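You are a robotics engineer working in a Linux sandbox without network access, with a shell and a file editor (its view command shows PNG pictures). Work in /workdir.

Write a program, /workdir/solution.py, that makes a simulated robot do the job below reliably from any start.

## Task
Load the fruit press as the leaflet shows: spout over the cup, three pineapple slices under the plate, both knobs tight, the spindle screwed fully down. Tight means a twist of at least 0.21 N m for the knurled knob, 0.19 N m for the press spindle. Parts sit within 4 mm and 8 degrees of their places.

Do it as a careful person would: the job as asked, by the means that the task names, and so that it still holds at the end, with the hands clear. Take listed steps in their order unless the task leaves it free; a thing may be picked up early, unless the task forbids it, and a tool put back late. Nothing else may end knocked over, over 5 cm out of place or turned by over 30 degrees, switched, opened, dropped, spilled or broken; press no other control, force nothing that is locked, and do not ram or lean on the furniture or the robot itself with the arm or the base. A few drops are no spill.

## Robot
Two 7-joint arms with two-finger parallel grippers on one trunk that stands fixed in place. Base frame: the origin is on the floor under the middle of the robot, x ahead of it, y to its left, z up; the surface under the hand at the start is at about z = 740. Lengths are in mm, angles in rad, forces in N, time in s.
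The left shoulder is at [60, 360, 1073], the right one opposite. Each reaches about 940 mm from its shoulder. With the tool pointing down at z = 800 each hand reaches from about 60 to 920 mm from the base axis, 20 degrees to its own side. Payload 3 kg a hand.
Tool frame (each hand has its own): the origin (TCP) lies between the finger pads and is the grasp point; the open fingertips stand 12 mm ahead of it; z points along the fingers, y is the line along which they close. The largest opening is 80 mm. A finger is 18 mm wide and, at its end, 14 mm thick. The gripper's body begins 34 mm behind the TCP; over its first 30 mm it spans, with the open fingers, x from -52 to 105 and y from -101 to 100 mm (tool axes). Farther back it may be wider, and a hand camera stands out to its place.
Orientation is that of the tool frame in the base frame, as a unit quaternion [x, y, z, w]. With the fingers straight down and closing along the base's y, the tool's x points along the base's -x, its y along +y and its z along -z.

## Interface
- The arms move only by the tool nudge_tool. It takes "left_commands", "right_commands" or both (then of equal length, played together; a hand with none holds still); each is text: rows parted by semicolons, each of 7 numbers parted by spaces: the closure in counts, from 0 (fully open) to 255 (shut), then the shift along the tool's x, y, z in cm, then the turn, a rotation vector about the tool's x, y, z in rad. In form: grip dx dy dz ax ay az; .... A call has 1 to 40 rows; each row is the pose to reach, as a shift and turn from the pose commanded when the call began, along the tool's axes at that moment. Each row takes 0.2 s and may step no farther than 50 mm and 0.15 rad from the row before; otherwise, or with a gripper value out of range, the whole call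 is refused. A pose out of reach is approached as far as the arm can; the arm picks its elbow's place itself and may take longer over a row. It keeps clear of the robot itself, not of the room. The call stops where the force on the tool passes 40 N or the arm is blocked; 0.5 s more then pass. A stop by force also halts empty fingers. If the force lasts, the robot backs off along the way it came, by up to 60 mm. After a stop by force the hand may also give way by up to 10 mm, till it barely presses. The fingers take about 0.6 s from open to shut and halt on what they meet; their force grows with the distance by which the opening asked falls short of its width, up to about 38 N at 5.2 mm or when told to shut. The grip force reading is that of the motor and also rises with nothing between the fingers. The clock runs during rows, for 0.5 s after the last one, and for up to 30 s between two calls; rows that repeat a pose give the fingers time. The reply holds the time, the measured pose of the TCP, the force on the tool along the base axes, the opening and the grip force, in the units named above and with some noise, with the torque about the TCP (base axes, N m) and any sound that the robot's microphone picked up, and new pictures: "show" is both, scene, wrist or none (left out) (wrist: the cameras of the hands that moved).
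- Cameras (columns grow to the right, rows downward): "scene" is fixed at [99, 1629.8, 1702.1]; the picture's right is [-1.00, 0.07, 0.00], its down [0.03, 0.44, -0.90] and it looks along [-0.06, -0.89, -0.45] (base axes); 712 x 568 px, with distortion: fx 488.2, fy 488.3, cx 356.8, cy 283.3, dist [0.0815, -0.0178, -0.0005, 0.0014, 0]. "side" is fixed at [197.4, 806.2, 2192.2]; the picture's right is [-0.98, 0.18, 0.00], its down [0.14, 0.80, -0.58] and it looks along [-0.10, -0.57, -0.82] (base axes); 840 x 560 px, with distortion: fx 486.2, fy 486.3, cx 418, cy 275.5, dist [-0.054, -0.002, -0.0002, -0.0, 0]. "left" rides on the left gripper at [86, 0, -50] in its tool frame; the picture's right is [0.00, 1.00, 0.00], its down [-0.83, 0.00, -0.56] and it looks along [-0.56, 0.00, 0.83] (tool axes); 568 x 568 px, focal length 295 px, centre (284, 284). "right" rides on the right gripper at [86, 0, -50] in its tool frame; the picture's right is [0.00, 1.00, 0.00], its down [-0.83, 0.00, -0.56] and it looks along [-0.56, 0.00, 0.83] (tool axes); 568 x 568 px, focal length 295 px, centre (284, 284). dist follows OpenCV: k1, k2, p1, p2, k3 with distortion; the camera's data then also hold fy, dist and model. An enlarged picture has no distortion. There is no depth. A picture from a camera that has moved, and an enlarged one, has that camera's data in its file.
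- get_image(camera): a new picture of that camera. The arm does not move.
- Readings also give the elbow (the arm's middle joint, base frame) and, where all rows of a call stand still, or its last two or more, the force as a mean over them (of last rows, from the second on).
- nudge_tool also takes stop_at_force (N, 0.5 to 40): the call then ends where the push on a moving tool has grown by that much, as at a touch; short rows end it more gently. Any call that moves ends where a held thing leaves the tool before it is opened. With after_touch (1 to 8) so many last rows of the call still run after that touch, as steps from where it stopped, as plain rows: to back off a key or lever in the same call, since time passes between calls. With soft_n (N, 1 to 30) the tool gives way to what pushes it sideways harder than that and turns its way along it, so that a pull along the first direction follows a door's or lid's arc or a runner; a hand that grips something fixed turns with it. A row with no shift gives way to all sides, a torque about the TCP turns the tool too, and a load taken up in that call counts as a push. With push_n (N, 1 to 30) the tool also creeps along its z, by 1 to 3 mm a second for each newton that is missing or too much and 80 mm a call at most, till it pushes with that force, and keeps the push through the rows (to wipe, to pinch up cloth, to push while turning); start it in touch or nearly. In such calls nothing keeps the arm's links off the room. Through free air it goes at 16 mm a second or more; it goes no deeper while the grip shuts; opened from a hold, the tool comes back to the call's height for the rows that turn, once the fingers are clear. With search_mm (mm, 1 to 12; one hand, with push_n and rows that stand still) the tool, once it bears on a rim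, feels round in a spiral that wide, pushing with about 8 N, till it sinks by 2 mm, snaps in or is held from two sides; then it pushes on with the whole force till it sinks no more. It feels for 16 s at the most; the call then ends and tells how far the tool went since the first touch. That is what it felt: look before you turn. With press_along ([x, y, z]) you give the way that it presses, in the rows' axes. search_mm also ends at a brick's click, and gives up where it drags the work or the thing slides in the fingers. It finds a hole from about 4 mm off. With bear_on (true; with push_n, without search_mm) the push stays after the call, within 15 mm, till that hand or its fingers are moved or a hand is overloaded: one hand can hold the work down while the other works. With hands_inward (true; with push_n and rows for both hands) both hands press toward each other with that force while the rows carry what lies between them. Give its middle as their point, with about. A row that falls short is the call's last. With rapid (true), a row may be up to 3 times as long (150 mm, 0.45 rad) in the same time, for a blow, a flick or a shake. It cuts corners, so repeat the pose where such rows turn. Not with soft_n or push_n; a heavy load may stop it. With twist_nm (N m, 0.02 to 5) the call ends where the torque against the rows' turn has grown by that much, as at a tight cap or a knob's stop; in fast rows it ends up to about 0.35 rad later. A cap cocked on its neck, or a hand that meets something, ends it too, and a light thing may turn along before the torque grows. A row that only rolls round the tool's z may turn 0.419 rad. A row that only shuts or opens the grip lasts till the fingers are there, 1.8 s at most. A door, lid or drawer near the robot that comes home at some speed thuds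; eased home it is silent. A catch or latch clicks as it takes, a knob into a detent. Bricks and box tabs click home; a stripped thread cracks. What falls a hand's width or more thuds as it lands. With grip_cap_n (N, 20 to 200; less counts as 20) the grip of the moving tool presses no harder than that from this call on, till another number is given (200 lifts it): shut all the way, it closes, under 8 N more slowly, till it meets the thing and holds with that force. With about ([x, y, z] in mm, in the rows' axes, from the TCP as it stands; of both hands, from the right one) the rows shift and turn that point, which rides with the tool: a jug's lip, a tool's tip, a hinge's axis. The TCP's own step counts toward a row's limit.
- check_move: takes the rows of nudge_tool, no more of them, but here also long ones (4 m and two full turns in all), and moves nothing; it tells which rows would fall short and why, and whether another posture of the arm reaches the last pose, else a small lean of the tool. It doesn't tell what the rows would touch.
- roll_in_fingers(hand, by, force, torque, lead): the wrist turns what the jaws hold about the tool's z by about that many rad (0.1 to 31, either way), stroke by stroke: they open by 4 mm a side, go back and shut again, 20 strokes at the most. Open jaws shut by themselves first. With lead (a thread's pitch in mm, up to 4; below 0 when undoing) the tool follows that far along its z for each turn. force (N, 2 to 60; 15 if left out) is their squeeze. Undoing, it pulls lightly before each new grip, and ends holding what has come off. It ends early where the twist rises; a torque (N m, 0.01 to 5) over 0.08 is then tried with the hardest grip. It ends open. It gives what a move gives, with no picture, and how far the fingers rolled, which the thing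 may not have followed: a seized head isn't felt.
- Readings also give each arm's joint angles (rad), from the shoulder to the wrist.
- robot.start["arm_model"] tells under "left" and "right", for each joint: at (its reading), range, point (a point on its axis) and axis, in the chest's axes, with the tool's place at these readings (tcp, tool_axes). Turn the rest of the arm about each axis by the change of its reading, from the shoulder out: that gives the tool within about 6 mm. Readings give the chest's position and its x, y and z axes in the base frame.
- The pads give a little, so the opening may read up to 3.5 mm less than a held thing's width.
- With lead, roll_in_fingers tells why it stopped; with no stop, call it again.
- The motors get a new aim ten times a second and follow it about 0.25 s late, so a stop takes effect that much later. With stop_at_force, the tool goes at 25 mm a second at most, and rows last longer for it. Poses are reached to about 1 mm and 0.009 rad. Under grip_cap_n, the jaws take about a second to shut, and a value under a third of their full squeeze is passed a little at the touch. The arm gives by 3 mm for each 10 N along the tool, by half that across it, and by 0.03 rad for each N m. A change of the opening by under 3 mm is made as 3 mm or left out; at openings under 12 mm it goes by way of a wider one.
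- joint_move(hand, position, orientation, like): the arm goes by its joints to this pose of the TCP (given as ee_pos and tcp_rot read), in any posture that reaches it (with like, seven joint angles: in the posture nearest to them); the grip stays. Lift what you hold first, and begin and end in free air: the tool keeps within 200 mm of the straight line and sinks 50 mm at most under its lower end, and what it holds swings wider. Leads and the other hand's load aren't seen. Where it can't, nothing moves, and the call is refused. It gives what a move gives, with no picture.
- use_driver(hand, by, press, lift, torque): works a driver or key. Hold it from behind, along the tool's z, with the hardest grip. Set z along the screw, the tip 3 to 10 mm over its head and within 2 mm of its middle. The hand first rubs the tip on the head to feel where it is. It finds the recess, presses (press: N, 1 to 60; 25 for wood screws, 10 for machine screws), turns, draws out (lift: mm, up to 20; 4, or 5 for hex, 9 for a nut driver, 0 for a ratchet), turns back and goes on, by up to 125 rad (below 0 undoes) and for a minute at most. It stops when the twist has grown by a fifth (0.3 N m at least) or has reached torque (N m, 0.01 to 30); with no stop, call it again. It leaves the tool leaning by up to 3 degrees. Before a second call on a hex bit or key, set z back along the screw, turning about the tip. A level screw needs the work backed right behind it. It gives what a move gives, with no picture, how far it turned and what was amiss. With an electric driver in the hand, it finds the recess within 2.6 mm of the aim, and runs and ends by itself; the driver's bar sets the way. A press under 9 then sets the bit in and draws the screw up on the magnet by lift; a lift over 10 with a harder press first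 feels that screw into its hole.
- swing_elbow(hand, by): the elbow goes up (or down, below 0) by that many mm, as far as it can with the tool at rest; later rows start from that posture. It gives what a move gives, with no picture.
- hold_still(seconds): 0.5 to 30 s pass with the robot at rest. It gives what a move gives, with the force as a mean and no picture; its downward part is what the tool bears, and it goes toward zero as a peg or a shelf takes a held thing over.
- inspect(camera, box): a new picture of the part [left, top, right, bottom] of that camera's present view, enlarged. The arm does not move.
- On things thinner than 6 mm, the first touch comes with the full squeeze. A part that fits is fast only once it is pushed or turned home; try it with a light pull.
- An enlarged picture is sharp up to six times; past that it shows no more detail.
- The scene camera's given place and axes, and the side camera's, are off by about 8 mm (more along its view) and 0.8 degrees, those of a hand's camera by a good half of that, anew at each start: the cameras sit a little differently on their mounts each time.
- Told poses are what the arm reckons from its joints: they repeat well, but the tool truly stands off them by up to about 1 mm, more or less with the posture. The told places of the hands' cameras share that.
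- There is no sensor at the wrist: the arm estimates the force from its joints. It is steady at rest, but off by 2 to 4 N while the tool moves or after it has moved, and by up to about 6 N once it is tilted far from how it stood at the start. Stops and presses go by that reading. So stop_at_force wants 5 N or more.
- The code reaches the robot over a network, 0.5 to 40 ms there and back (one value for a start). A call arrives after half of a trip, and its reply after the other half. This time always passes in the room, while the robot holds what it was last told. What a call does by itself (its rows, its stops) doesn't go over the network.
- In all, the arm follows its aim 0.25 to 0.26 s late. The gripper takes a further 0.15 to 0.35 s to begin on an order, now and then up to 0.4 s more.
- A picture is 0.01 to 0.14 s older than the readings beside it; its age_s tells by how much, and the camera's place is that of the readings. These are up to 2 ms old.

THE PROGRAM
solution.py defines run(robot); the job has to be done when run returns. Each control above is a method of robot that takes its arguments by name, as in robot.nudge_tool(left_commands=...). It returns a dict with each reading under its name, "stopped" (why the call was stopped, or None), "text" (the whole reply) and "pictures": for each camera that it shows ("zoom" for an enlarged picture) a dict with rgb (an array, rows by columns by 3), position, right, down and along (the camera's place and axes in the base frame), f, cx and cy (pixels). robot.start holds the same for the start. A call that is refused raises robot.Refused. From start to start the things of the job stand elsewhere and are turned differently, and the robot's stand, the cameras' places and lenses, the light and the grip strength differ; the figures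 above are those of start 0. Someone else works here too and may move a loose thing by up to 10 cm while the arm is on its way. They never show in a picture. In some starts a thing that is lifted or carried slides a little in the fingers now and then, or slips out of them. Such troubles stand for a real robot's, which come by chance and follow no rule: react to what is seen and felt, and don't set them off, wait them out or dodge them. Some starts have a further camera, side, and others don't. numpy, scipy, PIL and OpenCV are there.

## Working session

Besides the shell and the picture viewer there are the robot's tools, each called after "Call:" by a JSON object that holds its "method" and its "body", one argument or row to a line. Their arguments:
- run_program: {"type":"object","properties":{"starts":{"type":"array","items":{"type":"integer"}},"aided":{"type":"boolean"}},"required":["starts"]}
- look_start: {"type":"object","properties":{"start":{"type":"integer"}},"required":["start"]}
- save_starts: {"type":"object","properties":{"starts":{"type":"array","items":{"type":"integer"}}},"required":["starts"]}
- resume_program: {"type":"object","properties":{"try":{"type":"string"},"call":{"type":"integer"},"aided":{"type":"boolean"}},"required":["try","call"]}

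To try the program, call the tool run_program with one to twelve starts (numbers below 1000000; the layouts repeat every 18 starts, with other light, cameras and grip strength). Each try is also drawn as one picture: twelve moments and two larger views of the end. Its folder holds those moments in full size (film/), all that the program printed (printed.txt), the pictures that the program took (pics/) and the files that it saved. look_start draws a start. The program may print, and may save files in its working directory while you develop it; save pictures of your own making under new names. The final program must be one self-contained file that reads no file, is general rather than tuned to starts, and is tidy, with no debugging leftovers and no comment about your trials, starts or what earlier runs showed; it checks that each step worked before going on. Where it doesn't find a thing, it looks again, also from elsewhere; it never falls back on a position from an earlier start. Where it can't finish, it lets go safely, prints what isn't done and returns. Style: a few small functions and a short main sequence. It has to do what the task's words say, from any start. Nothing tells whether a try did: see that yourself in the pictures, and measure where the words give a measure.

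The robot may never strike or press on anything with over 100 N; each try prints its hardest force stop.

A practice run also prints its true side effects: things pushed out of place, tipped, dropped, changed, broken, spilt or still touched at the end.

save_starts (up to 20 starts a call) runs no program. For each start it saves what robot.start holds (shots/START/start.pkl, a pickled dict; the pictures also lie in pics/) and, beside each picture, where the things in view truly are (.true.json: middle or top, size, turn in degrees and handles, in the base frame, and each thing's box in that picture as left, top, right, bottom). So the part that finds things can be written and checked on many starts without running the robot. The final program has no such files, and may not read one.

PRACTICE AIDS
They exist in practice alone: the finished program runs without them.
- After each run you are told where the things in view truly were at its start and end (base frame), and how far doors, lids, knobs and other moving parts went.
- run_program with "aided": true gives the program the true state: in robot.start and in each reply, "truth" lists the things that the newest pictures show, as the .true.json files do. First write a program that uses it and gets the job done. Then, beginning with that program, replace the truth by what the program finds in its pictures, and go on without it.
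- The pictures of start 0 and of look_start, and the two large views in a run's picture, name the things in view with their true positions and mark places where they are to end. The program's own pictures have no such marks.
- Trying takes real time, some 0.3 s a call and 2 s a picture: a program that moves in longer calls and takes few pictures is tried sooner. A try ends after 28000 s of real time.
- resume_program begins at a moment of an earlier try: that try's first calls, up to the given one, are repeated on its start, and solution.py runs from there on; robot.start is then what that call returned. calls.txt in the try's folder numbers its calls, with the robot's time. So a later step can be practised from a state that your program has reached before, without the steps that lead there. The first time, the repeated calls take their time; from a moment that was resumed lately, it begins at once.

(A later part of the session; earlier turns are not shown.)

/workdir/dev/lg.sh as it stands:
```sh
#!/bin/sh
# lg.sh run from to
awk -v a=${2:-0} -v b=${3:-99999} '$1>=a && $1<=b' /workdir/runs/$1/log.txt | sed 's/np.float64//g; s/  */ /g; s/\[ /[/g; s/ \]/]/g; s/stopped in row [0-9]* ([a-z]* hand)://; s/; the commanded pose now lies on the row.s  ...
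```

Call:
{"method": "run_program", "body": {
  "starts": [2,3,5,6,10,11,15,17],
  "aided": true
}}

```text
start 2: the program ran to its end; ended at 1327 s after 568 calls; force stops 0; side effects: none; picture: runs/019_start2/film.png
truly, at the start (base frame, mm): fruit press frame middle [642.0, -113.0, 829.0], turned -92.0 degrees; juice cup middle [736.0, 322.0, 760.0], turned 62.0 degrees; spouted juice pan middle [698.0, 93.0, 755.0], turned -92.0 degrees; perforated sleeve middle [739.0, 200.0, 779.0], turned -92.0 degrees; pineapple slice middle [593.0, 241.0, 752.0], turned -92.0 degrees; pineapple slice middle [518.0, 276.0, 748.0], turned -103.0 degrees; pineapple slice middle [587.0, 69.0, 752.0], turned 8.0 degrees; press plate middle [510.0, -442.0, 751.0], turned 168.0 degrees; press crossbar middle [652.0, -366.0, 770.0], turned -82.0 degrees; knurled knob middle [738.0, -493.0, 754.0], turned 17.0 degrees; knurled knob middle [591.0, -396.0, 759.0], turned -16.0 degrees; press spindle middle [746.0, -390.0, 762.0], turned 111.0 degrees; red press tray middle [662.0, 152.0, 745.0], turned -92.0 degrees; press parts board middle [652.0, -366.0, 765.0], turned -82.0 degrees; fruit press leaflet middle [919.0, -65.0, 873.0], turned -92.0 degrees
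truly, at the end (base frame, mm): fruit press frame middle [642.0, -113.0, 829.0], turned -92.0 degrees; juice cup middle [579.0, -109.0, 772.0], turned 76.0 degrees; spouted juice pan middle [658.0, -113.0, 807.0], turned -92.0 degrees; perforated sleeve middle [673.0, -115.0, 835.0], turned -106.0 degrees; pineapple slice middle [674.0, -113.0, 829.0], turned -83.0 degrees; pineapple slice middle [673.0, -114.0, 846.0], turned -103.0 degrees; pineapple slice middle [673.0, -115.0, 812.0], turned -10.0 degrees; press plate middle [674.0, -116.0, 866.0], turned -152.0 degrees; press crossbar middle [672.0, -114.0, 902.0], turned -92.0 degrees; knurled knob middle [669.0, -182.0, 915.0], turned 23.0 degrees; knurled knob middle [675.0, -46.0, 915.0], turned -3.0 degrees; press spindle middle [672.0, -114.0, 924.0], turned -127.0 degrees; press parts board middle [652.0, -366.0, 765.0], turned -82.0 degrees

start 3: the program ran to its end; ended at 1305 s after 524 calls; force stops 0; side effects: none; picture: runs/019_start3/film.png
truly, at the start (base frame, mm): fruit press frame middle [670.0, -56.0, 829.0], turned -89.0 degrees; juice cup middle [697.0, 383.0, 760.0], turned -47.0 degrees; spouted juice pan middle [697.0, 157.0, 755.0], turned -90.0 degrees; perforated sleeve middle [735.0, 265.0, 779.0], turned -90.0 degrees; pineapple slice middle [525.0, 375.0, 748.0], turned 171.0 degrees; pineapple slice middle [448.0, 231.0, 748.0], turned 8.0 degrees; pineapple slice middle [573.0, 127.0, 752.0], turned -24.0 degrees; press plate middle [503.0, -438.0, 751.0], turned 92.0 degrees; press crossbar middle [654.0, -302.0, 770.0], turned -89.0 degrees; knurled knob middle [566.0, -197.0, 759.0], turned -83.0 degrees; knurled knob middle [576.0, -354.0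, 759.0], turned -124.0 degrees; press spindle middle [602.0, -262.0, 767.0], turned 32.0 degrees; press parts board middle [654.0, -302.0, 765.0], turned -89.0 degrees; red press tray middle [660.0, 215.0, 745.0], turned -90.0 degrees
truly, at the end (base frame, mm): fruit press frame middle [670.0, -56.0, 829.0], turned -89.0 degrees; juice cup middle [608.0, -57.0, 772.0], turned -38.0 degrees; spouted juice pan middle [685.0, -56.0, 807.0], turned -89.0 degrees; perforated sleeve middle [700.0, -55.0, 835.0], turned -101.0 degrees; pineapple slice middle [701.0, -54.0, 846.0], turned 163.0 degrees; pineapple slice middle [701.0, -53.0, 829.0], turned -25.0 degrees; pineapple slice middle [700.0, -55.0, 812.0], turned -41.0 degrees; press plate middle [700.0, -56.0, 866.0], turned 121.0 degrees; press crossbar middle [701.0, -56.0, 902.0], turned -90.0 degrees; knurled knob middle [700.0, 13.0, 915.0], turned -112.0 degrees; knurled knob middle [701.0, -123.0, 915.0], turned -125.0 degrees; press spindle middle [701.0, -56.0, 924.0], turned -89.0 degrees; press parts board middle [654.0, -302.0, 765.0], turned -89.0 degrees

start 5: the program ran to its end; ended at 1312 s after 559 calls; force stops 0; side effects: none; picture: runs/019_start5/film.png
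truly, at the start (base frame, mm): fruit press frame middle [601.0, -215.0, 829.0], turned -93.0 degrees; juice cup middle [603.0, 140.0, 764.0], turned 179.0 degrees; spouted juice pan middle [646.0, -17.0, 755.0], turned -94.0 degrees; perforated sleeve middle [692.0, 88.0, 779.0], turned -94.0 degrees; pineapple slice middle [502.0, 232.0, 748.0], turned -31.0 degrees; pineapple slice middle [541.0, 49.0, 752.0], turned -44.0 degrees; pineapple slice middle [535.0, -37.0, 752.0], turned 6.0 degrees; press plate middle [470.0, -518.0, 757.0], turned -88.0 degrees; press crossbar middle [607.0, -470.0, 770.0], turned -89.0 degrees; knurled knob middle [725.0, -379.0, 753.0], turned 144.0 degrees; knurled knob middle [556.0, -585.0, 759.0], turned -127.0 degrees; press spindle middle [701.0, -537.0, 767.0], turned 63.0 degrees; red press tray middle [613.0, 43.0, 745.0], turned -94.0 degrees; press parts board middle [607.0, -470.0, 765.0], turned -89.0 degrees; fruit press leaflet middle [876.0, -199.0, 873.0], turned -90.0 degrees
truly, at the end (base frame, mm): fruit press frame middle [601.0, -215.0, 829.0], turned -93.0 degrees; juice cup middle [540.0, -212.0, 772.0], turned 172.0 degrees; spouted juice pan middle [617.0, -215.0, 807.0], turned -92.0 degrees; perforated sleeve middle [631.0, -217.0, 835.0], turned -89.0 degrees; pineapple slice middle [631.0, -217.0, 846.0], turned -50.0 degrees; pineapple slice middle [630.0, -215.0, 829.0], turned -76.0 degrees; pineapple slice middle [631.0, -216.0, 812.0], turned -16.0 degrees; press plate middle [631.0, -217.0, 866.0], turned -60.0 degrees; press crossbar middle [631.0, -217.0, 902.0], turned -93.0 degrees; knurled knob middle [634.0, -148.0, 915.0], turned -135.0 degrees; knurled knob middle [628.0, -284.0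, 915.0], turned -108.0 degrees; press spindle middle [631.0, -217.0, 924.0], turned -109.0 degrees; press parts board middle [607.0, -470.0, 765.0], turned -89.0 degrees

start 6: the program ran to its end; ended at 599 s after 395 calls; force stops 0; side effects: none; picture: runs/019_start6/film.png
truly, at the start (base frame, mm): fruit press frame middle [717.0, -3.0, 829.0], turned 174.0 degrees; juice cup middle [703.0, 332.0, 764.0], turned -157.0 degrees; spouted juice pan middle [756.0, 204.0, 755.0], turned -91.0 degrees; perforated sleeve middle [770.0, 435.0, 775.0], turned 59.0 degrees; pineapple slice middle [546.0, 274.0, 748.0], turned -171.0 degrees; pineapple slice middle [545.0, 397.0, 748.0], turned -158.0 degrees; pineapple slice middle [633.0, 171.0, 752.0], turned 143.0 degrees; press plate middle [609.0, -287.0, 761.0], turned 87.0 degrees; press crossbar middle [700.0, -255.0, 770.0], turned -90.0 degrees; knurled knob middle [784.0, -327.0, 759.0], turned -142.0 degrees; knurled knob middle [675.0, -385.0, 751.0], turned 49.0 degrees; press spindle middle [807.0, -220.0, 762.0], turned -81.0 degrees; press parts board middle [700.0, -255.0, 765.0], turned -90.0 degrees; red press tray middle [720.0, 263.0, 745.0], turned -91.0 degrees
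truly, at the end (base frame, mm): fruit press frame middle [717.0, -3.0, 829.0], turned 174.0 degrees; juice cup middle [724.0, 58.0, 772.0], turned -168.0 degrees; spouted juice pan middle [716.0, -17.0, 807.0], turned 174.0 degrees; perforated sleeve middle [715.0, -32.0, 835.0], turned 44.0 degrees; pineapple slice middle [714.0, -33.0, 829.0], turned -173.0 degrees; pineapple slice middle [715.0, -35.0, 846.0], turned -174.0 degrees; pineapple slice middle [716.0, -36.0, 812.0], turned 154.0 degrees; press plate middle [715.0, -32.0, 866.0], turned 81.0 degrees; press crossbar middle [714.0, -32.0, 902.0], turned 175.0 degrees; knurled knob middle [782.0, -39.0, 922.0], turned -142.0 degrees; knurled knob middle [675.0, -387.0, 751.0], turned 51.0 degrees; press spindle middle [825.0, -205.0, 762.0], turned 157.0 degrees
Stopped: no hand reaches down on the knob. Not done: knobs, spindle.

start 10: the program ran to its end; ended at 1027 s after 479 calls; force stops 0; side effects: none; picture: runs/019_start10/film.png
truly, at the start (base frame, mm): fruit press frame middle [667.0, -108.0, 829.0], turned -83.0 degrees; juice cup middle [677.0, 331.0, 760.0], turned -55.0 degrees; spouted juice pan middle [700.0, 105.0, 755.0], turned -90.0 degrees; perforated sleeve middle [738.0, 213.0, 779.0], turned -90.0 degrees; pineapple slice middle [584.0, 168.0, 752.0], turned 5.0 degrees; pineapple slice middle [478.0, 154.0, 748.0], turned -93.0 degrees; pineapple slice middle [591.0, 77.0, 752.0], turned 10.0 degrees; press plate middle [502.0, -347.0, 751.0], turned -4.0 degrees; press crossbar middle [650.0, -355.0, 770.0], turned -90.0 degrees; knurled knob middle [754.0, -260.0, 759.0], turned -163.0 degrees; knurled knob middle [578.0, -350.0, 759.0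], turned 107.0 degrees; press spindle middle [809.0, -347.0, 757.0], turned 2.0 degrees; red press tray middle [663.0, 163.0, 745.0], turned -90.0 degrees; press parts board middle [650.0, -355.0, 765.0], turned -90.0 degrees
truly, at the end (base frame, mm): fruit press frame middle [667.0, -108.0, 829.0], turned -83.0 degrees; juice cup middle [604.0, -115.0, 772.0], turned -36.0 degrees; spouted juice pan middle [682.0, -106.0, 807.0], turned -83.0 degrees; perforated sleeve middle [698.0, -105.0, 835.0], turned -90.0 degrees; pineapple slice middle [696.0, -105.0, 829.0], turned 13.0 degrees; pineapple slice middle [697.0, -105.0, 846.0], turned -122.0 degrees; pineapple slice middle [697.0, -105.0, 812.0], turned -12.0 degrees; press plate middle [698.0, -104.0, 866.0], turned 17.0 degrees; press crossbar middle [697.0, -106.0, 902.0], turned -84.0 degrees; knurled knob middle [689.0, -37.0, 915.0], turned 167.0 degrees; knurled knob middle [705.0, -172.0, 915.0], turned 105.0 degrees; press spindle middle [809.0, -347.0, 757.0], turned 2.0 degrees; press parts board middle [650.0, -355.0, 765.0], turned -90.0 degrees
Stopped: there is no way to take the spindle. Not done: spindle.

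start 11: the program ran to its end; ended at 1478 s after 648 calls; force stops 0; side effects: none; picture: runs/019_start11/film.png
truly, at the start (base frame, mm): fruit press frame middle [724.0, -106.0, 829.0], turned -89.0 degrees; juice cup middle [735.0, 244.0, 764.0], turned -85.0 degrees; spouted juice pan middle [771.0, 99.0, 755.0], turned -85.0 degrees; perforated sleeve middle [798.0, 210.0, 779.0], turned -85.0 degrees; pineapple slice middle [656.0, 212.0, 752.0], turned 125.0 degrees; pineapple slice middle [522.0, 188.0, 748.0], turned 126.0 degrees; pineapple slice middle [664.0, 61.0, 752.0], turned 15.0 degrees; press plate middle [607.0, -352.0, 761.0], turned 175.0 degrees; press crossbar middle [700.0, -355.0, 770.0], turned -90.0 degrees; knurled knob middle [786.0, -249.0, 759.0], turned -118.0 degrees; knurled knob middle [588.0, -502.0, 749.0], turned 60.0 degrees; press spindle middle [763.0, -464.0, 762.0], turned 113.0 degrees; red press tray middle [728.0, 153.0, 745.0], turned -85.0 degrees; press parts board middle [700.0, -355.0, 765.0], turned -90.0 degrees
truly, at the end (base frame, mm): fruit press frame middle [727.0, -96.0, 829.0], turned -91.0 degrees; juice cup middle [665.0, -94.0, 772.0], turned -58.0 degrees; spouted juice pan middle [742.0, -97.0, 807.0], turned -88.0 degrees; perforated sleeve middle [756.0, -97.0, 835.0], turned -144.0 degrees; pineapple slice middle [757.0, -97.0, 829.0], turned 120.0 degrees; pineapple slice middle [756.0, -97.0, 846.0], turned 104.0 degrees; pineapple slice middle [756.0, -97.0, 812.0], turned 7.0 degrees; press plate middle [756.0, -97.0, 866.0], turned 164.0 degrees; press crossbar middle [758.0, -97.0, 902.0], turned -91.0 degrees; knurled knob middle [758.0, -29.0, 915.0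], turned -123.0 degrees; knurled knob middle [756.0, -165.0, 915.0], turned 49.0 degrees; press spindle middle [758.0, -97.0, 924.0], turned -130.0 degrees
slice: the fingers missed it; trying again

start 15: the program ran to its end; ended at 1228 s after 526 calls; force stops 0; side effects: none; picture: runs/019_start15/film.png
truly, at the start (base frame, mm): fruit press frame middle [618.0, -1.0, 829.0], turned -84.0 degrees; juice cup middle [658.0, 419.0, 760.0], turned -115.0 degrees; spouted juice pan middle [669.0, 200.0, 755.0], turned -90.0 degrees; perforated sleeve middle [707.0, 308.0, 779.0], turned -90.0 degrees; pineapple slice middle [560.0, 344.0, 752.0], turned -90.0 degrees; pineapple slice middle [560.0, 258.0, 752.0], turned -40.0 degrees; pineapple slice middle [559.0, 172.0, 752.0], turned 10.0 degrees; press plate middle [461.0, -295.0, 757.0], turned -14.0 degrees; press crossbar middle [600.0, -255.0, 770.0], turned -90.0 degrees; knurled knob middle [538.0, -195.0, 759.0], turned -104.0 degrees; knurled knob middle [469.0, -411.0, 749.0], turned -124.0 degrees; press spindle middle [692.0, -304.0, 767.0], turned 68.0 degrees; press parts board middle [600.0, -255.0, 765.0], turned -90.0 degrees; red press tray middle [632.0, 258.0, 745.0], turned -90.0 degrees
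truly, at the end (base frame, mm): fruit press frame middle [618.0, -1.0, 829.0], turned -84.0 degrees; juice cup middle [556.0, -7.0, 772.0], turned -96.0 degrees; spouted juice pan middle [633.0, 1.0, 807.0], turned -84.0 degrees; perforated sleeve middle [647.0, 2.0, 835.0], turned -116.0 degrees; pineapple slice middle [647.0, 2.0, 846.0], turned -120.0 degrees; pineapple slice middle [647.0, -1.0, 829.0], turned -62.0 degrees; pineapple slice middle [646.0, 1.0, 812.0], turned -3.0 degrees; press plate middle [647.0, 2.0, 866.0], turned 6.0 degrees; press crossbar middle [648.0, 2.0, 902.0], turned -84.0 degrees; knurled knob middle [640.0, 70.0, 915.0], turned -105.0 degrees; knurled knob middle [655.0, -65.0, 915.0], turned -106.0 degrees; press spindle middle [648.0, 2.0, 924.0], turned -114.0 degrees; press parts board middle [600.0, -255.0, 765.0], turned -90.0 degrees

start 17: the program ran to its end; ended at 1288 s after 566 calls; force stops 0; side effects: none; picture: runs/019_start17/film.png
truly, at the start (base frame, mm): fruit press frame middle [701.0, -139.0, 829.0], turned -94.0 degrees; juice cup middle [745.0, 280.0, 760.0], turned -131.0 degrees; spouted juice pan middle [771.0, 69.0, 755.0], turned -85.0 degrees; perforated sleeve middle [798.0, 180.0, 779.0], turned -85.0 degrees; pineapple slice middle [647.0, 116.0, 752.0], turned -175.0 degrees; pineapple slice middle [497.0, 200.0, 748.0], turned 118.0 degrees; pineapple slice middle [665.0, 31.0, 752.0], turned 15.0 degrees; press plate middle [554.0, -521.0, 757.0], turned 41.0 degrees; press crossbar middle [690.0, -403.0, 770.0], turned -89.0 degrees; knurled knob middle [773.0, -354.0, 759.0], turned 25.0 degrees; knurled knob middle [539.0, -423.0, 749.0], turned 161.0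 degrees; press spindle middle [773.0, -520.0, 762.0], turned -89.0 degrees; press parts board middle [690.0, -403.0, 765.0], turned -89.0 degrees; red press tray middle [728.0, 123.0, 745.0], turned -85.0 degrees
truly, at the end (base frame, mm): fruit press frame middle [701.0, -139.0, 829.0], turned -94.0 degrees; juice cup middle [638.0, -134.0, 772.0], turned -116.0 degrees; spouted juice pan middle [716.0, -140.0, 807.0], turned -94.0 degrees; perforated sleeve middle [731.0, -142.0, 835.0], turned -103.0 degrees; pineapple slice middle [730.0, -140.0, 829.0], turned -174.0 degrees; pineapple slice middle [731.0, -141.0, 846.0], turned 88.0 degrees; pineapple slice middle [730.0, -142.0, 812.0], turned 24.0 degrees; press plate middle [731.0, -142.0, 866.0], turned 67.0 degrees; press crossbar middle [731.0, -141.0, 902.0], turned -94.0 degrees; knurled knob middle [735.0, -73.0, 915.0], turned -3.0 degrees; knurled knob middle [727.0, -209.0, 915.0], turned 155.0 degrees; press spindle middle [731.0, -141.0, 924.0], turned -93.0 degrees; press parts board middle [690.0, -403.0, 765.0], turned -89.0 degrees
sleeve: it is not where it was; trying again
```

```bash
cd /workdir; W=200 dev/lg.sh 019_start6 330 400 | tail -22; cut -c1-330 runs/019_start6/reach.txt | tail -8; echo; W=200 dev/lg.sh 019_start10 465 500; cut -c1-330 runs/019_start10/reach.txt | tail -5; for s in 2 3 5 6 10 11 15 17; do echo $s $(cat runs/019_start$s/reach.txt 2>/dev/null | wc -l) $(grep -c unwind runs/019_start$s/log.txt); done
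```

```text
 346 529 put short -0.0 off [-0.3 0.3]
 355 540 track frame 0.73 [713.9 -32.7 795.7] t0.1 [err [0. -0.1 -1.] t0] moved [0.1 -0. 0.] scores [0.73]
 355 540 track crossbar 0.86 [678.4 -29.1 905.7] t0.0 [err [0.3 -0.5 -0.4] t0] moved [0.2 0.1 -0.] scores [0.76, 0.86]
 355 540 seat crossbar [-0.2 -0. -0.] 0.4
 355 540 INSTALL knob
 361 547 track knob 0.81 [783.7 -327.1 762.2] t0.6 [err [-0.3 -0.2 -0.3] t0] moved [0.2 -0.3 3.2] scores [0.8, 0.81]
 361 547 seat knob [-31.5 285.6 -163.] 0.0
 363 547 plan right cost 3.8 room 8 w 29 pick [783.7 -327.1 765.4 12.7 -15.4 0. 39.6] put [781.7 -39.8 928.4 12.6 -15.5 0. 39.1] 3
 367 553 sight knob 0.69 [783.5 -327.8 762.3] t0.0 [err [-0.5 -0.8 -0.2] t0] moved [-0.2 -0.7 0.1]
 371 560 grip 29.7
 377 567 hold same 0.68 best 0.69 moved [0.3 -0.1 -0.1 -0. 0.2 0.] bias [0.6 -1.1 1.2] w 29.7 knob 0.81 [761.7 -14.4 959.7] t0.1 [err [-0.3 -0.4 0.2] t0]
 377 567 track frame 0.53 [715.1 -31.7 795.2] t0.4 [err [1.3 1. -1.7] t0] moved [1.2 1. -0.5] scores [0.53]
 380 573 stop right  FORCE [783.3 -38.1 933.9] of [783.3 -38.3 926.9] w 29.7
 381 574 stop right  FORCE [783.4 -38. 933.8] of [783.3 -38.3 926.9] w 29.7
 382 580 search time: 580.4
 382 580 put short 1.4 off [-2.2 -1.5]
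 391 590 track frame 0.64 [713.9 -32.1 795.7] t0.1 [err [-0.2 0.5 -1.1] t0] moved [-1.2 -0.4 0.5] scores [0.64]
 391 590 track knob 0.78 [781.6 -39.1 925.2] t0.0 [err [-0.4 -0.1 -0.3] t0] moved [-0.7 -1. 0.3] scores [0.68, 0.78]
 391 590 seat knob [0. 0.6 -0.] 0.0
 391 590 TIGHTEN knob
 391 590 FAILED no hand reaches down on the knob
 395 599 END

 472 1002 track frame 0.64 [696.7 -106.7 796.1] t0.3 [err [0.2 -1.8 -0.5] t0] moved [0. -0.7 0.1] scores [0.64]
 472 1002 track knob 0.77 [704.4 -174. 918.8] t0.0 [err [-0.6 -2. 0.3] t0] moved [0.3 -0.2 -1.6] scores [0.69, 0.77]
 472 1002 seat knob [-0. -0.1 -0.] 0.0
 472 1002 INSTALL spindle
 478 1010 track spindle 0.42 [810. -312.1 765.8] t71.6 [err [-0.9 2.7 -1.9] t72] moved [3. 2.3 -0.5] scores [0.42, 0.42]
 478 1010 seat spindle [216.7 90.1 -204.8] 71.6
 478 1010 no plan
 478 1010 no plan
 478 1010 no plan
 478 1010 FAILED there is no way to take the spindle
 479 1027 END
2 0 2
3 0 2
5 0 2
6 0 1
10 0 1
11 0 1
15 0 1
17 0 1cut: runs/019_start6/reach.txt: No such file or directory
cut: runs/019_start10/reach.txt: No such file or directory
```

```bash
cd /workdir && W=190 dev/lg.sh 019_start11 | grep -E 'INSTALL|TIGHTEN|RETRY|stop|track frame|unw|grip|plan' | cut -c1-150 | awk '!/track frame/ || $0 !~ /moved \[-?0\.[0-9]* -?0\.[0-9]* /' | head -90
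```

```text
 52 96 track frame 0.65 [754.4 -107. 797.3] t0.2 [err [0.8 -1.8 0.6] t0] moved [3.8 -1.5 -2.1] scores [0.65]
 52 96 INSTALL cup
 64 107 plan left cost 2.8 room 8 w 51 pick [734.4 244. 781. -8.5 -5.3 0. -57.8] put [662.5 -109.5 789.3 -4.8 -8.8 0. -28.4] 8
 72 117 grip 50.9
 78 124 track frame 0.58 [753.6 -104.9 796.2] t0.4 [err [-0.3 0.3 -0.7] t0] moved [-0.8 2. -1.1] scores [0.58]
 90 147 track frame 0.67 [753.6 -106.7 796.7] t0.2 [err [-0.1 -1.2 -0.1] t0] moved [-0. -1.8 0.5] scores [0.67]
 90 147 INSTALL pan
 100 160 plan left cost 8.4 room 8 w 21 pick [722.3 92.7 758.8 0. -0. 0. 5.8] put [689.6 -108. 811.8 0. -0. 0. 1.2] 8
 108 176 grip 20.9
 114 181 track frame 0.64 [753.7 -105.5 795.6] t0.0 [err [-0.1 -0.2 -1.2] t0] moved [0.1 1.2 -1.1] scores [0.64]
 120 200 unwind left [0.691, -0.935, -0.799, 2.604, -0.639, 1.339, 0.304]
 121 202 unwound [0.002, -0.644, -0.236, 2.637, -0.154, 1.141, -0.122]
 127 208 track frame 0.62 [753.9 -106.6 796.1] t0.0 [err [0.2 -1.2 -0.7] t0] moved [0.2 -1. 0.5] scores [0.62]
 127 208 INSTALL sleeve
 148 220 plan left cost 8.3 room 8 w 70 pick [798. 209.3 807.8 -8.2 -18.2 0. -24.3] put [753.9 -106.6 864.1 -19.2 -5.6 0. -73.8] 20
 156 232 grip 71.1
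 165 248 stop left  FORCE [753.4 -105.9 868.] of [753.2 -105.5 862.9] w 69.9
 176 275 INSTALL slice
 187 294 plan right cost 2.2 room 8 w 54 pick [663.6 60.8 764. 7.9 -6.1 0. 52.4] put [754.2 -106.7 885.4 7.2 -6.9 0. 46.2] 2
 195 310 grip 54.0
 213 334 INSTALL slice
 251 353 plan right cost 8.2 room 8 w 54 pick [654.9 211.6 766.1 25.8 -15.3 0. 59.4] put [753.8 -106.7 887.2 26.3 -14.5 0. 61.1] 49
 259 368 grip 54.0
 291 419 INSTALL slice
 302 442 plan right cost 1.6 room 8 w 54 pick [521.1 188.3 759.2 9.2 -3.9 0. 66.9] put [754. -106.5 885.5 7.2 -6.9 0. 46.1] 2
 310 457 grip 0.0
 310 457 RETRY slice the fingers missed it
 336 497 plan right cost 6.5 room 8 w 54 pick [546.8 279.7 760.8 9. -4.3 0. 64.3] put [754. -106.5 885.5 7.2 -6.9 0. 46.1] 14
 345 512 grip 53.6
 363 538 track frame 0.62 [754.1 -107.3 795.9] t0.1 [err [0.3 -1.8 -1.] t0] moved [0.2 -1. -0.5] scores [0.62]
 363 538 INSTALL plate
 386 546 plan right cost 2.1 room 8 w 21 pick [606.8 -352.2 773.4 0. 0. 0. 40.] put [754. -107.2 876.9 0. -0. 0. 31.1] 29
 394 558 grip 20.9
 400 564 track frame 0.58 [754.3 -106.2 795.8] t0.2 [err [0.6 -0.9 -0.9] t0] moved [0.1 1. -0.1] scores [0.58]
 412 584 INSTALL crossbar
 420 591 plan right cost 2.3 room 5 w 28 pick [699.7 -355.3 774.3 10. -0. 0. 89.9] put [753.7 -106.6 905.8 10. 0.2 0. 91.2] 2
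 428 603 grip 28.1
 446 628 INSTALL knob
 454 635 plan right cost 3.1 room 8 w 29 pick [785.9 -249.4 767. 15. -13.2 0. 48.5] put [752.5 -38.6 930.9 14.5 -13.8 0. 46.3] 4
 462 653 grip 28.9
 468 659 track frame 0.60 [754.4 -105.4 795.7] t0.2 [err [0.7 0.3 -1.] t0] moved [0.6 1.1 -1.] scores [0.6]
 471 666 stop right  FORCE [753. -37.7 930.6] of [753.3 -37.5 928.8] w 27.7
 480 675 TIGHTEN knob
 489 685 grip 29.6
 501 879 track frame 0.26 [758.1 -101.3 796.4] t0.2 [err [1.5 -5.9 -0.2] t0] moved [3.8 4.9 0.] scores [0.26, 0.15]
 509 901 track frame 0.27 [755.5 -100.7 796.4] t0.2 [err [-1.2 -5.5 -0.4] t0] moved [1.1 5.5 -0.1] scores [0.27, 0.12]
 517 923 track frame 0.56 [756.2 -96. 796.8] t0.3 [err [-0.5 -0. 0.1] t0] moved [1.8 10.1 0.4] scores [0.33, 0.56]
 524 937 track frame 0.59 [757.1 -97.2 796.4] t0.1 [err [0.3 -0.7 -0.3] t0] moved [0.9 -1.1 -0.4] scores [0.59]
 524 937 INSTALL knob
 532 944 plan right cost 0.8 room 8 w 29 pick [587.3 -502.5 756.3 4.3 -9. 0. 25.7] put [756. -165.1 929.1 7. -7.2 0. 44.1] 2
 540 954 grip 29.3
 549 968 stop right  FORCE [756.5 -164.9 929.9] of [756.6 -164.5 928.7] w 27.7
 558 977 TIGHTEN knob
 567 989 grip 29.6
 579 1174 INSTALL spindle
 587 1181 plan right cost 13.0 room 8 w 53 pick [777.6 -497.5 768.8 26.6 -1.9 0. -60.7] put [755.3 -99.1 970.6 42.9 -25.6 0. 59.2] 3
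 595 1197 grip 53.6
 604 1212 stop right  FORCE [755.9 -100. 999.1] of [755.7 -99.6 976.7] w 53.2
 605 1213 stop right  FORCE [755.8 -100. 999.1] of [755.7 -99.6 976.7] w 53.2
 614 1241 stop right  FORCE [756.6 -99.6 977.] of [755.6 -99.8 975.4] w 53.2
 625 1269 track frame 0.53 [758.1 -98. 797.3] t0.2 [err [1.4 -1.5 0.6] t0] moved [1.2 -0.6 1.8] scores [0.53]
 625 1269 TIGHTEN spindle
 635 1288 grip 53.2
 647 1469 track frame 0.51 [756.8 -98.1 796.4] t0.0 [err [0.1 -1.8 -0.3] t0] moved [-1.3 -0.2 -0.9] scores [0.51, 0.13]
```

```bash
cd /workdir && W=200 dev/lg.sh 019_start11 471 525; awk '$1>=480 && $1<=500' runs/019_start11/trace.txt | sed 's/  */ /g' | cut -c1-190; grep -A22 -E '^49[0-4] ' runs/019_start11/texts.txt | grep -v left_ | cut -c1-200 | head -50
```

```text
 471 666 stop right  FORCE [753. -37.7 930.6] of [753.3 -37.5 928.8] w 27.7
 471 666 put short 0.8 off [-0.3 -0.2]
 480 675 track frame 0.58 [754.4 -106.2 796.4] t0.0 [err [0.6 -0.7 -0.3] t0] moved [-0.1 -0.8 0.7] scores [0.58]
 480 675 track knob 0.79 [752.9 -38.2 925.9] t0.0 [err [0.9 -0.2 0.4] t0] moved [-0.3 -0.4 0.3] scores [0.65, 0.79]
 480 675 seat knob [-0. -0.2 0.] 0.0
 480 675 TIGHTEN knob
 485 679 sight knob 0.69 [752.9 -36.9 925.5] t0.0 [err [0.9 1.1 -0.] t0] moved [0. 1.2 -0.4]
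 489 685 grip 29.6
 490 749 roll 0.27 None 18.5 7 [752.4 -38.5 924.1] 46.0
 491 812 roll 0.27 None 15.708 6 [752.4 -38.6 919.9] 45.6
 492 853 roll 0.27 the twist at the wrist rose to the torque asked for 3.211 4 [755.9 -38.3 920.3] 68.8
 493 870 roll 0.38 the twist at the wrist rose to the torque asked for 0.785 2 [755.3 -38.4 920.5] 43.7
 501 879 track frame 0.26 [758.1 -101.3 796.4] t0.2 [err [1.5 -5.9 -0.2] t0] moved [3.8 4.9 0.] scores [0.26, 0.15]
 501 879 track knob 0.48 [733.6 -60.5 767.] t90.2 [err [-22.1 -34.1 -147.9] t0] moved [-19.3 -23.6 -150.1] scores [0.25, 0.48]
 509 901 track frame 0.27 [755.5 -100.7 796.4] t0.2 [err [-1.2 -5.5 -0.4] t0] moved [1.1 5.5 -0.1] scores [0.27, 0.12]
 509 901 track knob 0.31 [655.7 -74.6 766.6] t50.9 [err [-103.4 -43.1 -150.6] t0] moved [-77.9 -14.1 -0.4] scores [0.21, 0.31]
 517 923 track frame 0.56 [756.2 -96. 796.8] t0.3 [err [-0.5 -0. 0.1] t0] moved [1.8 10.1 0.4] scores [0.33, 0.56]
 517 923 track knob 0.70 [756.2 -27.6 919.6] t0.0 [err [-1.8 1.4 1.1] t0] moved [19.6 22.3 152.2] scores [0.17, 0.7]
 524 937 track frame 0.59 [757.1 -97.2 796.4] t0.1 [err [0.3 -0.7 -0.3] t0] moved [0.9 -1.1 -0.4] scores [0.59]
 524 937 track knob 0.75 [757.8 -29.4 918.9] t0.0 [err [-0.2 -0.4 0.4] t0] moved [0.2 -0.6 -0.4] scores [0.67, 0.75]
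 524 937 seat knob [0.3 -0.2 -0.] 0.0
 524 937 INSTALL knob
482 right [783.3 -46.2 984.4 0. 0. 0. 75.2] [0.316, 0.983, 0.208, 0.785, -0.175, 1.388, -0.848] 79.8 [-0.7, -1.0, 0.9] miss 0.6
484 right [721.7 -30.4 984.8 -0. -0.2 0. 75.2] [0.298, 0.703, 0.236, 1.274, -0.164, 1.18, -0.771] 79.8 [0.1, 0.3, 0.7] miss 0.7
486 right [721.7 -30.1 984.5 0. 0. 0. 75.2] [0.298, 0.705, 0.236, 1.274, -0.164, 1.182, -0.771] 41.0 [-1.2, -0.1, 0.9] miss 0.2
487 right [752.8 -37.2 984.3 0. 0. 0. 75.2] [0.302, 0.82, 0.223, 1.073, -0.169, 1.265, -0.805] 41.0 [-1.2, 0.0, -1.0] miss 0.4
488 right [753.1 -36.4 928.8 0. 0. 0. 74.7] [0.302, 0.867, 0.215, 1.134, -0.178, 1.155, -0.791] 41.0 [0.6, 0.0, 0.9] miss 0.6
489 right [753. -36.4 928.8 0. 0. 0. 74.7] [0.302, 0.867, 0.215, 1.136, -0.178, 1.155, -0.789] 29.6 [-0.3, 0.4, 0.6] miss 0.4
490 right [752.4 -38.5 924.1 0.4 -0.7 0. -85.2] [0.567, 0.853, -0.206, 1.173, 0.176, 1.117, 1.843] 46.0 [-0.5, -1.6, -1.2] 
491 right [752.4 -38.6 919.9 -0. -1.2 0. -85.7] [0.574, 0.855, -0.211, 1.185, 0.168, 1.1, 1.857] 45.6 [-1.0, 0.6, -0.4] 
492 right [755.9 -38.3 920.3 0.5 -0.5 0. 79.9] [0.26, 0.883, 0.272, 1.143, -0.225, 1.133, -0.864] 68.8 [-1.7, 0.4, -0.9] 
493 right [755.3 -38.4 920.5 0.1 -0.2 0. 71.8] [0.279, 0.881, 0.246, 1.138, -0.208, 1.141, -0.731] 43.7 [-0.7, 1.5, 0.5] 
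494 right [755.4 -38.6 965.3 0.1 -0.2 0. 71.8] [0.279, 0.84, 0.251, 1.094, -0.197, 1.225, -0.738] 43.7 [-1.5, 0.1, -0.2] miss 0.3
496 right [755.4 -38.6 965.2 0.1 -0.2 0. 71.9] [0.279, 0.841, 0.251, 1.094, -0.197, 1.225, -0.738] 79.8 [-1.5, 0.2, -0.3] miss 0.3
497 right [ 735.5 -37.2 1012.2 -0. -10.1 0. -0.2] [0.435, 0.597, 0.035, 1.405, -0.119, 0.984, 0.524] 79.8 [1.4, -0.1, -0.2] miss 0.7
500 right [ 743.7 -51.1 1012.5 8.5 -5.1 0. 60. ] [0.195, 0.632, 0.281, 1.372, -0.075, 1.016, -0.599] 79.8 [0.9, -0.3, -0.3] miss 0.9
492 time: 853.0
right_ee_pos: [755.9, -38.3, 920.3]
right_tcp_rot: [-0.642, 0.767, 0.001, 0.006]
right_contact_force: [-1.7, 0.4, -0.9]
right_mean force: [-1.65, 0.36, -0.96]
right_torque: [-0.13, -0.13, 0.04]
right_width: 68.8
right_finger_force: 0.1
right_joint angles: [0.26, 0.883, 0.272, 1.143, -0.225, 1.133, -0.864]
right_elbow: [339.0, -263.0, 1212.0]
chest position: [-0.1, 0.0, 1072.9]
chest axes: [[1.0, 0.0, 0.0], [0.0, 1.0, 0.0], [0.0, 0.0, 1.0]]
fingers rolled: 3.211
strokes: 4
--
493 time: 869.6
right_ee_pos: [755.3, -38.4, 920.5]
right_tcp_rot: [-0.586, 0.81, 0.0, 0.002]
right_contact_force: [-0.7, 1.5, 0.5]
right_mean force: [-1.91, 0.38, -0.06]
right_torque: [-0.23, 0.0, 0.17]
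right_width: 43.7
right_finger_force: 0.1
right_joint angles: [0.279, 0.881, 0.246, 1.138, -0.208, 1.141, -0.731]
right_elbow: [338.0, -259.8, 1212.2]
chest position: [-0.1, 0.0, 1072.9]
chest axes: [[1.0, 0.0, 0.0], [0.0, 1.0, 0.0], [0.0, 0.0, 1.0]]
fingers rolled: 0.785
strokes: 2
```

```bash
cd /workdir && W=200 dev/lg.sh 019_start11 587 650; W=200 dev/lg.sh 019_start11 291 336; cat dev/rv.py dev/p2.py
```

```text
 587 1181 plan right cost 13.0 room 8 w 53 pick [777.6 -497.5 768.8 26.6 -1.9 0. -60.7] put [755.3 -99.1 970.6 42.9 -25.6 0. 59.2] 3
 591 1188 sight spindle 0.43 [776.7 -498.3 766.5] t73.3 [err [1.1 -4.3 -5.3] t80] moved [-0.9 -0.8 -0.1]
 595 1197 grip 53.6
 601 1207 hold same 0.02 best 0.41 moved [6.2 0. 4. 0.2 1.8 -0.1] bias [-1.1 0.4 1.9] w 53.2 spindle 0.41 [728.2 -82. 1007.] t0.2 [err [2.1 4. 8.] t6]
 604 1212 stop right  FORCE [755.9 -100. 999.1] of [755.7 -99.6 976.7] w 53.2
 605 1213 stop right  FORCE [755.8 -100. 999.1] of [755.7 -99.6 976.7] w 53.2
 606 1230 search time: 1230.3
 606 1230 put short 20.1 off [2.7 0.5]
 611 1235 hold same 0.24 best 0.42 moved [-0.8 0.1 -0.7 -0.1 2.5 0.] bias [-1.1 0.5 1.9] w 53.2 spindle 0.41 [729. -80.6 1006.8] t0.4 [err [2.2 3.2 -0.2] t6]
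 614 1241 stop right  FORCE [756.6 -99.6 977.] of [755.6 -99.8 975.4] w 53.2
 614 1241 put short 0.6 off [1. 0.2]
 625 1269 track frame 0.53 [758.1 -98. 797.3] t0.2 [err [1.4 -1.5 0.6] t0] moved [1.2 -0.6 1.8] scores [0.53]
 625 1269 track spindle 0.78 [758.4 -97.9 971.8] t0.0 [err [0.4 -0.9 2.8] t0] moved [0.4 0.4 -0.] scores [0.72, 0.78]
 625 1269 seat spindle [0. 0.1 -0.] 0.0
 625 1269 TIGHTEN spindle
 631 1281 sight spindle 0.50 [757.7 -98.3 970.3] t0.0 [err [-0.3 -1.3 1.3] t0] moved [-0.7 -0.4 -1.5]
 635 1288 grip 53.2
 636 1351 roll 0.27 None 17.977 7 [756.6 -97.4 968.2] 68.0
 637 1414 roll 0.27 None 15.882 6 [758. -97.6 964.5] 68.0
 638 1448 roll 0.27 the twist at the wrist rose to the torque asked for 3.648 4 [758.4 -98.8 963.8] 67.6
 639 1461 roll 0.38 the twist at the wrist rose to the torque asked for 0.017 2 [758.1 -98.6 963.9] 68.0
 647 1469 track frame 0.51 [756.8 -98.1 796.4] t0.0 [err [0.1 -1.8 -0.3] t0] moved [-1.3 -0.2 -0.9] scores [0.51, 0.13]
 647 1469 track spindle 0.80 [757.9 -98.2 958.9] t0.0 [err [-0.1 -1.2 0.9] t0] moved [1.5 0.3 -0.8] scores [0.72, 0.8]
 647 1469 seat spindle [-0. 1.1 -0.] 0.0
 648 1478 END
 291 419 track frame 0.63 [754.1 -106.5 796.2] t0.1 [err [0.3 -1.1 -0.5] t0] moved [0.2 -0.1 -0.1] scores [0.63]
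 291 419 track slice 0.79 [753.2 -106.9 837.7] t0.0 [err [0.2 -0.9 0.5] t0] moved [-0.9 -0.3 -0.] scores [0.76, 0.79]
 291 419 INSTALL slice
 299 437 track slice 0.87 [521.1 188.3 755.7] t1.9 [err [-1.1 0.2 -0.5] t0] moved [-0.8 0.4 1.8] scores [0.87]
 299 437 seat slice [-299.2 -227.3 -99.] 0.0
 302 442 plan right cost 1.6 room 8 w 54 pick [521.1 188.3 759.2 9.2 -3.9 0. 66.9] put [754. -106.5 885.5 7.2 -6.9 0. 46.1] 2
 306 448 sight slice 0.85 [521.8 187.9 756.3] t0.0 [err [-0.2 -0.1 0.1] t0] moved [0.7 -0.5 0.6]
 310 457 grip 0.0
 310 457 RETRY slice the fingers missed it
 320 477 track slice 0.90 [547. 279.2 756.2] t1.2 [err [-0.9 0.2 0.] t0] moved [25.2 91.3 -0.] scores [0.03, 0.9]
 328 493 track slice 0.86 [546.8 279.7 757.3] t0.3 [err [-1.1 0.7 1.1] t0] moved [-0.1 0.5 1.] scores [0.86]
 328 493 seat slice [-390.1 -199.9 -97.4] 0.0
 336 497 plan right cost 6.5 room 8 w 54 pick [546.8 279.7 760.8 9. -4.3 0. 64.3] put [754. -106.5 885.5 7.2 -6.9 0. 46.1] 14
from lib import *
def rviews(run):
    out=[]; f=open(f'/workdir/runs/{run}/views.pkl','rb')
    while True:
        try: d=pickle.load(f)
        except EOFError: break
        v=View.__new__(View); v.arm=fake(d['side']); v.arm.mount=d['mount']; v.f,v.centre,v.told,v.tool,v.width,v.cache=d['f'],d['centre'],d['told'],d['pose'],d['width'],{}
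        v.n=d['n']; v.d=d; v.path=f"/workdir/runs/{run}/pics/{d['n']:03d}_{d['side']}.png"
        v.things=[Thing(KINDS[n],p) for n,p in d['things'] if n in KINDS]
        v.load=None
        if d['load'] is not None: n,p=d['things'][d['load']]; v.load=[t for t in v.things if t.pose is p][0]
        out.append(v)
    ps=sorted((p for p in glob.glob(f'/workdir/runs/{run}/pics/*.png') if '/000_' not in p),key=lambda p:int(os.path.basename(p).split('_')[0]))
    for v,p in zip(out,ps): v.path=p; assert v.d['side'] in p
    return out
def px(v):
    v.rgb=cv2.imread(v.path)[...,::-1].copy(); return v
def grid_im(ims,cols,path='/workdir/pics/o.png'):
    while len(ims)%cols: ims.append(ims[0]*0)
    cv2.imwrite(path,np.vstack([np.hstack(ims[i:i+cols]) for i in range(0,len(ims),cols)])[...,::-1])
if __name__=='__main__':
    V={v.n:v for v in rviews(sys.argv[1])}; ims=[]
    for n in sys.argv[2:]:
        v=px(V[max(k for k in V if k<=int(n))]); im=overlay(v,v.things,dot=8); cv2.putText(im,str(v.n),(5,20),0,.7,(255,255,0),2); ims.append(im)
    grid_im(ims,min(len(ims),3))
from p1 import *
def why(b,arm,T,width):
    out=[]
    for kind,pose,margin in [(hand(round(width)),T,1.5),(BODY,T,5),(WRIST,shift(arm.wrist(T)),10)]:
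        own=carry(pose,kind.points); best=(b.table+margin-own[:,2].min(),'table')
        for t in b.things:
            g=min(t.entry(own+1000*Z,-Z,margin).min(),Thing(kind,pose).entry(carry(t.pose,t.kind.points)-1000*Z,Z,margin).min())
            best=max(best,(1000-g,t.kind.name))
        if best[0]>0: out.append('%s/%s %.1f'%(kind.name[:4],best[1][:6],best[0]))
    return out
if __name__=='__main__':
  st=int(sys.argv[1]); kind=KINDS[sys.argv[2]]; b=mk(st); t=b.all(kind)[int(sys.argv[3])]
  print(t.key,tilt(t.pose),bearing(t.pose[:3,2]))
  arm=b.arms[int(sys.argv[4])]
  for way in eval(sys.argv[5]):
    for lean in eval(sys.argv[6]):
        T=t.pose@shift(kind.grip)@turn(Z,way)@turn(Y,lean)@DOWN
        print(way,lean,'%.1f'%arm.strain(T),round(norm(arm.wrist(T)-arm.shoulder)),arm.angles(T)[3:].round(),why(b,arm,T,opening(kind)))
```

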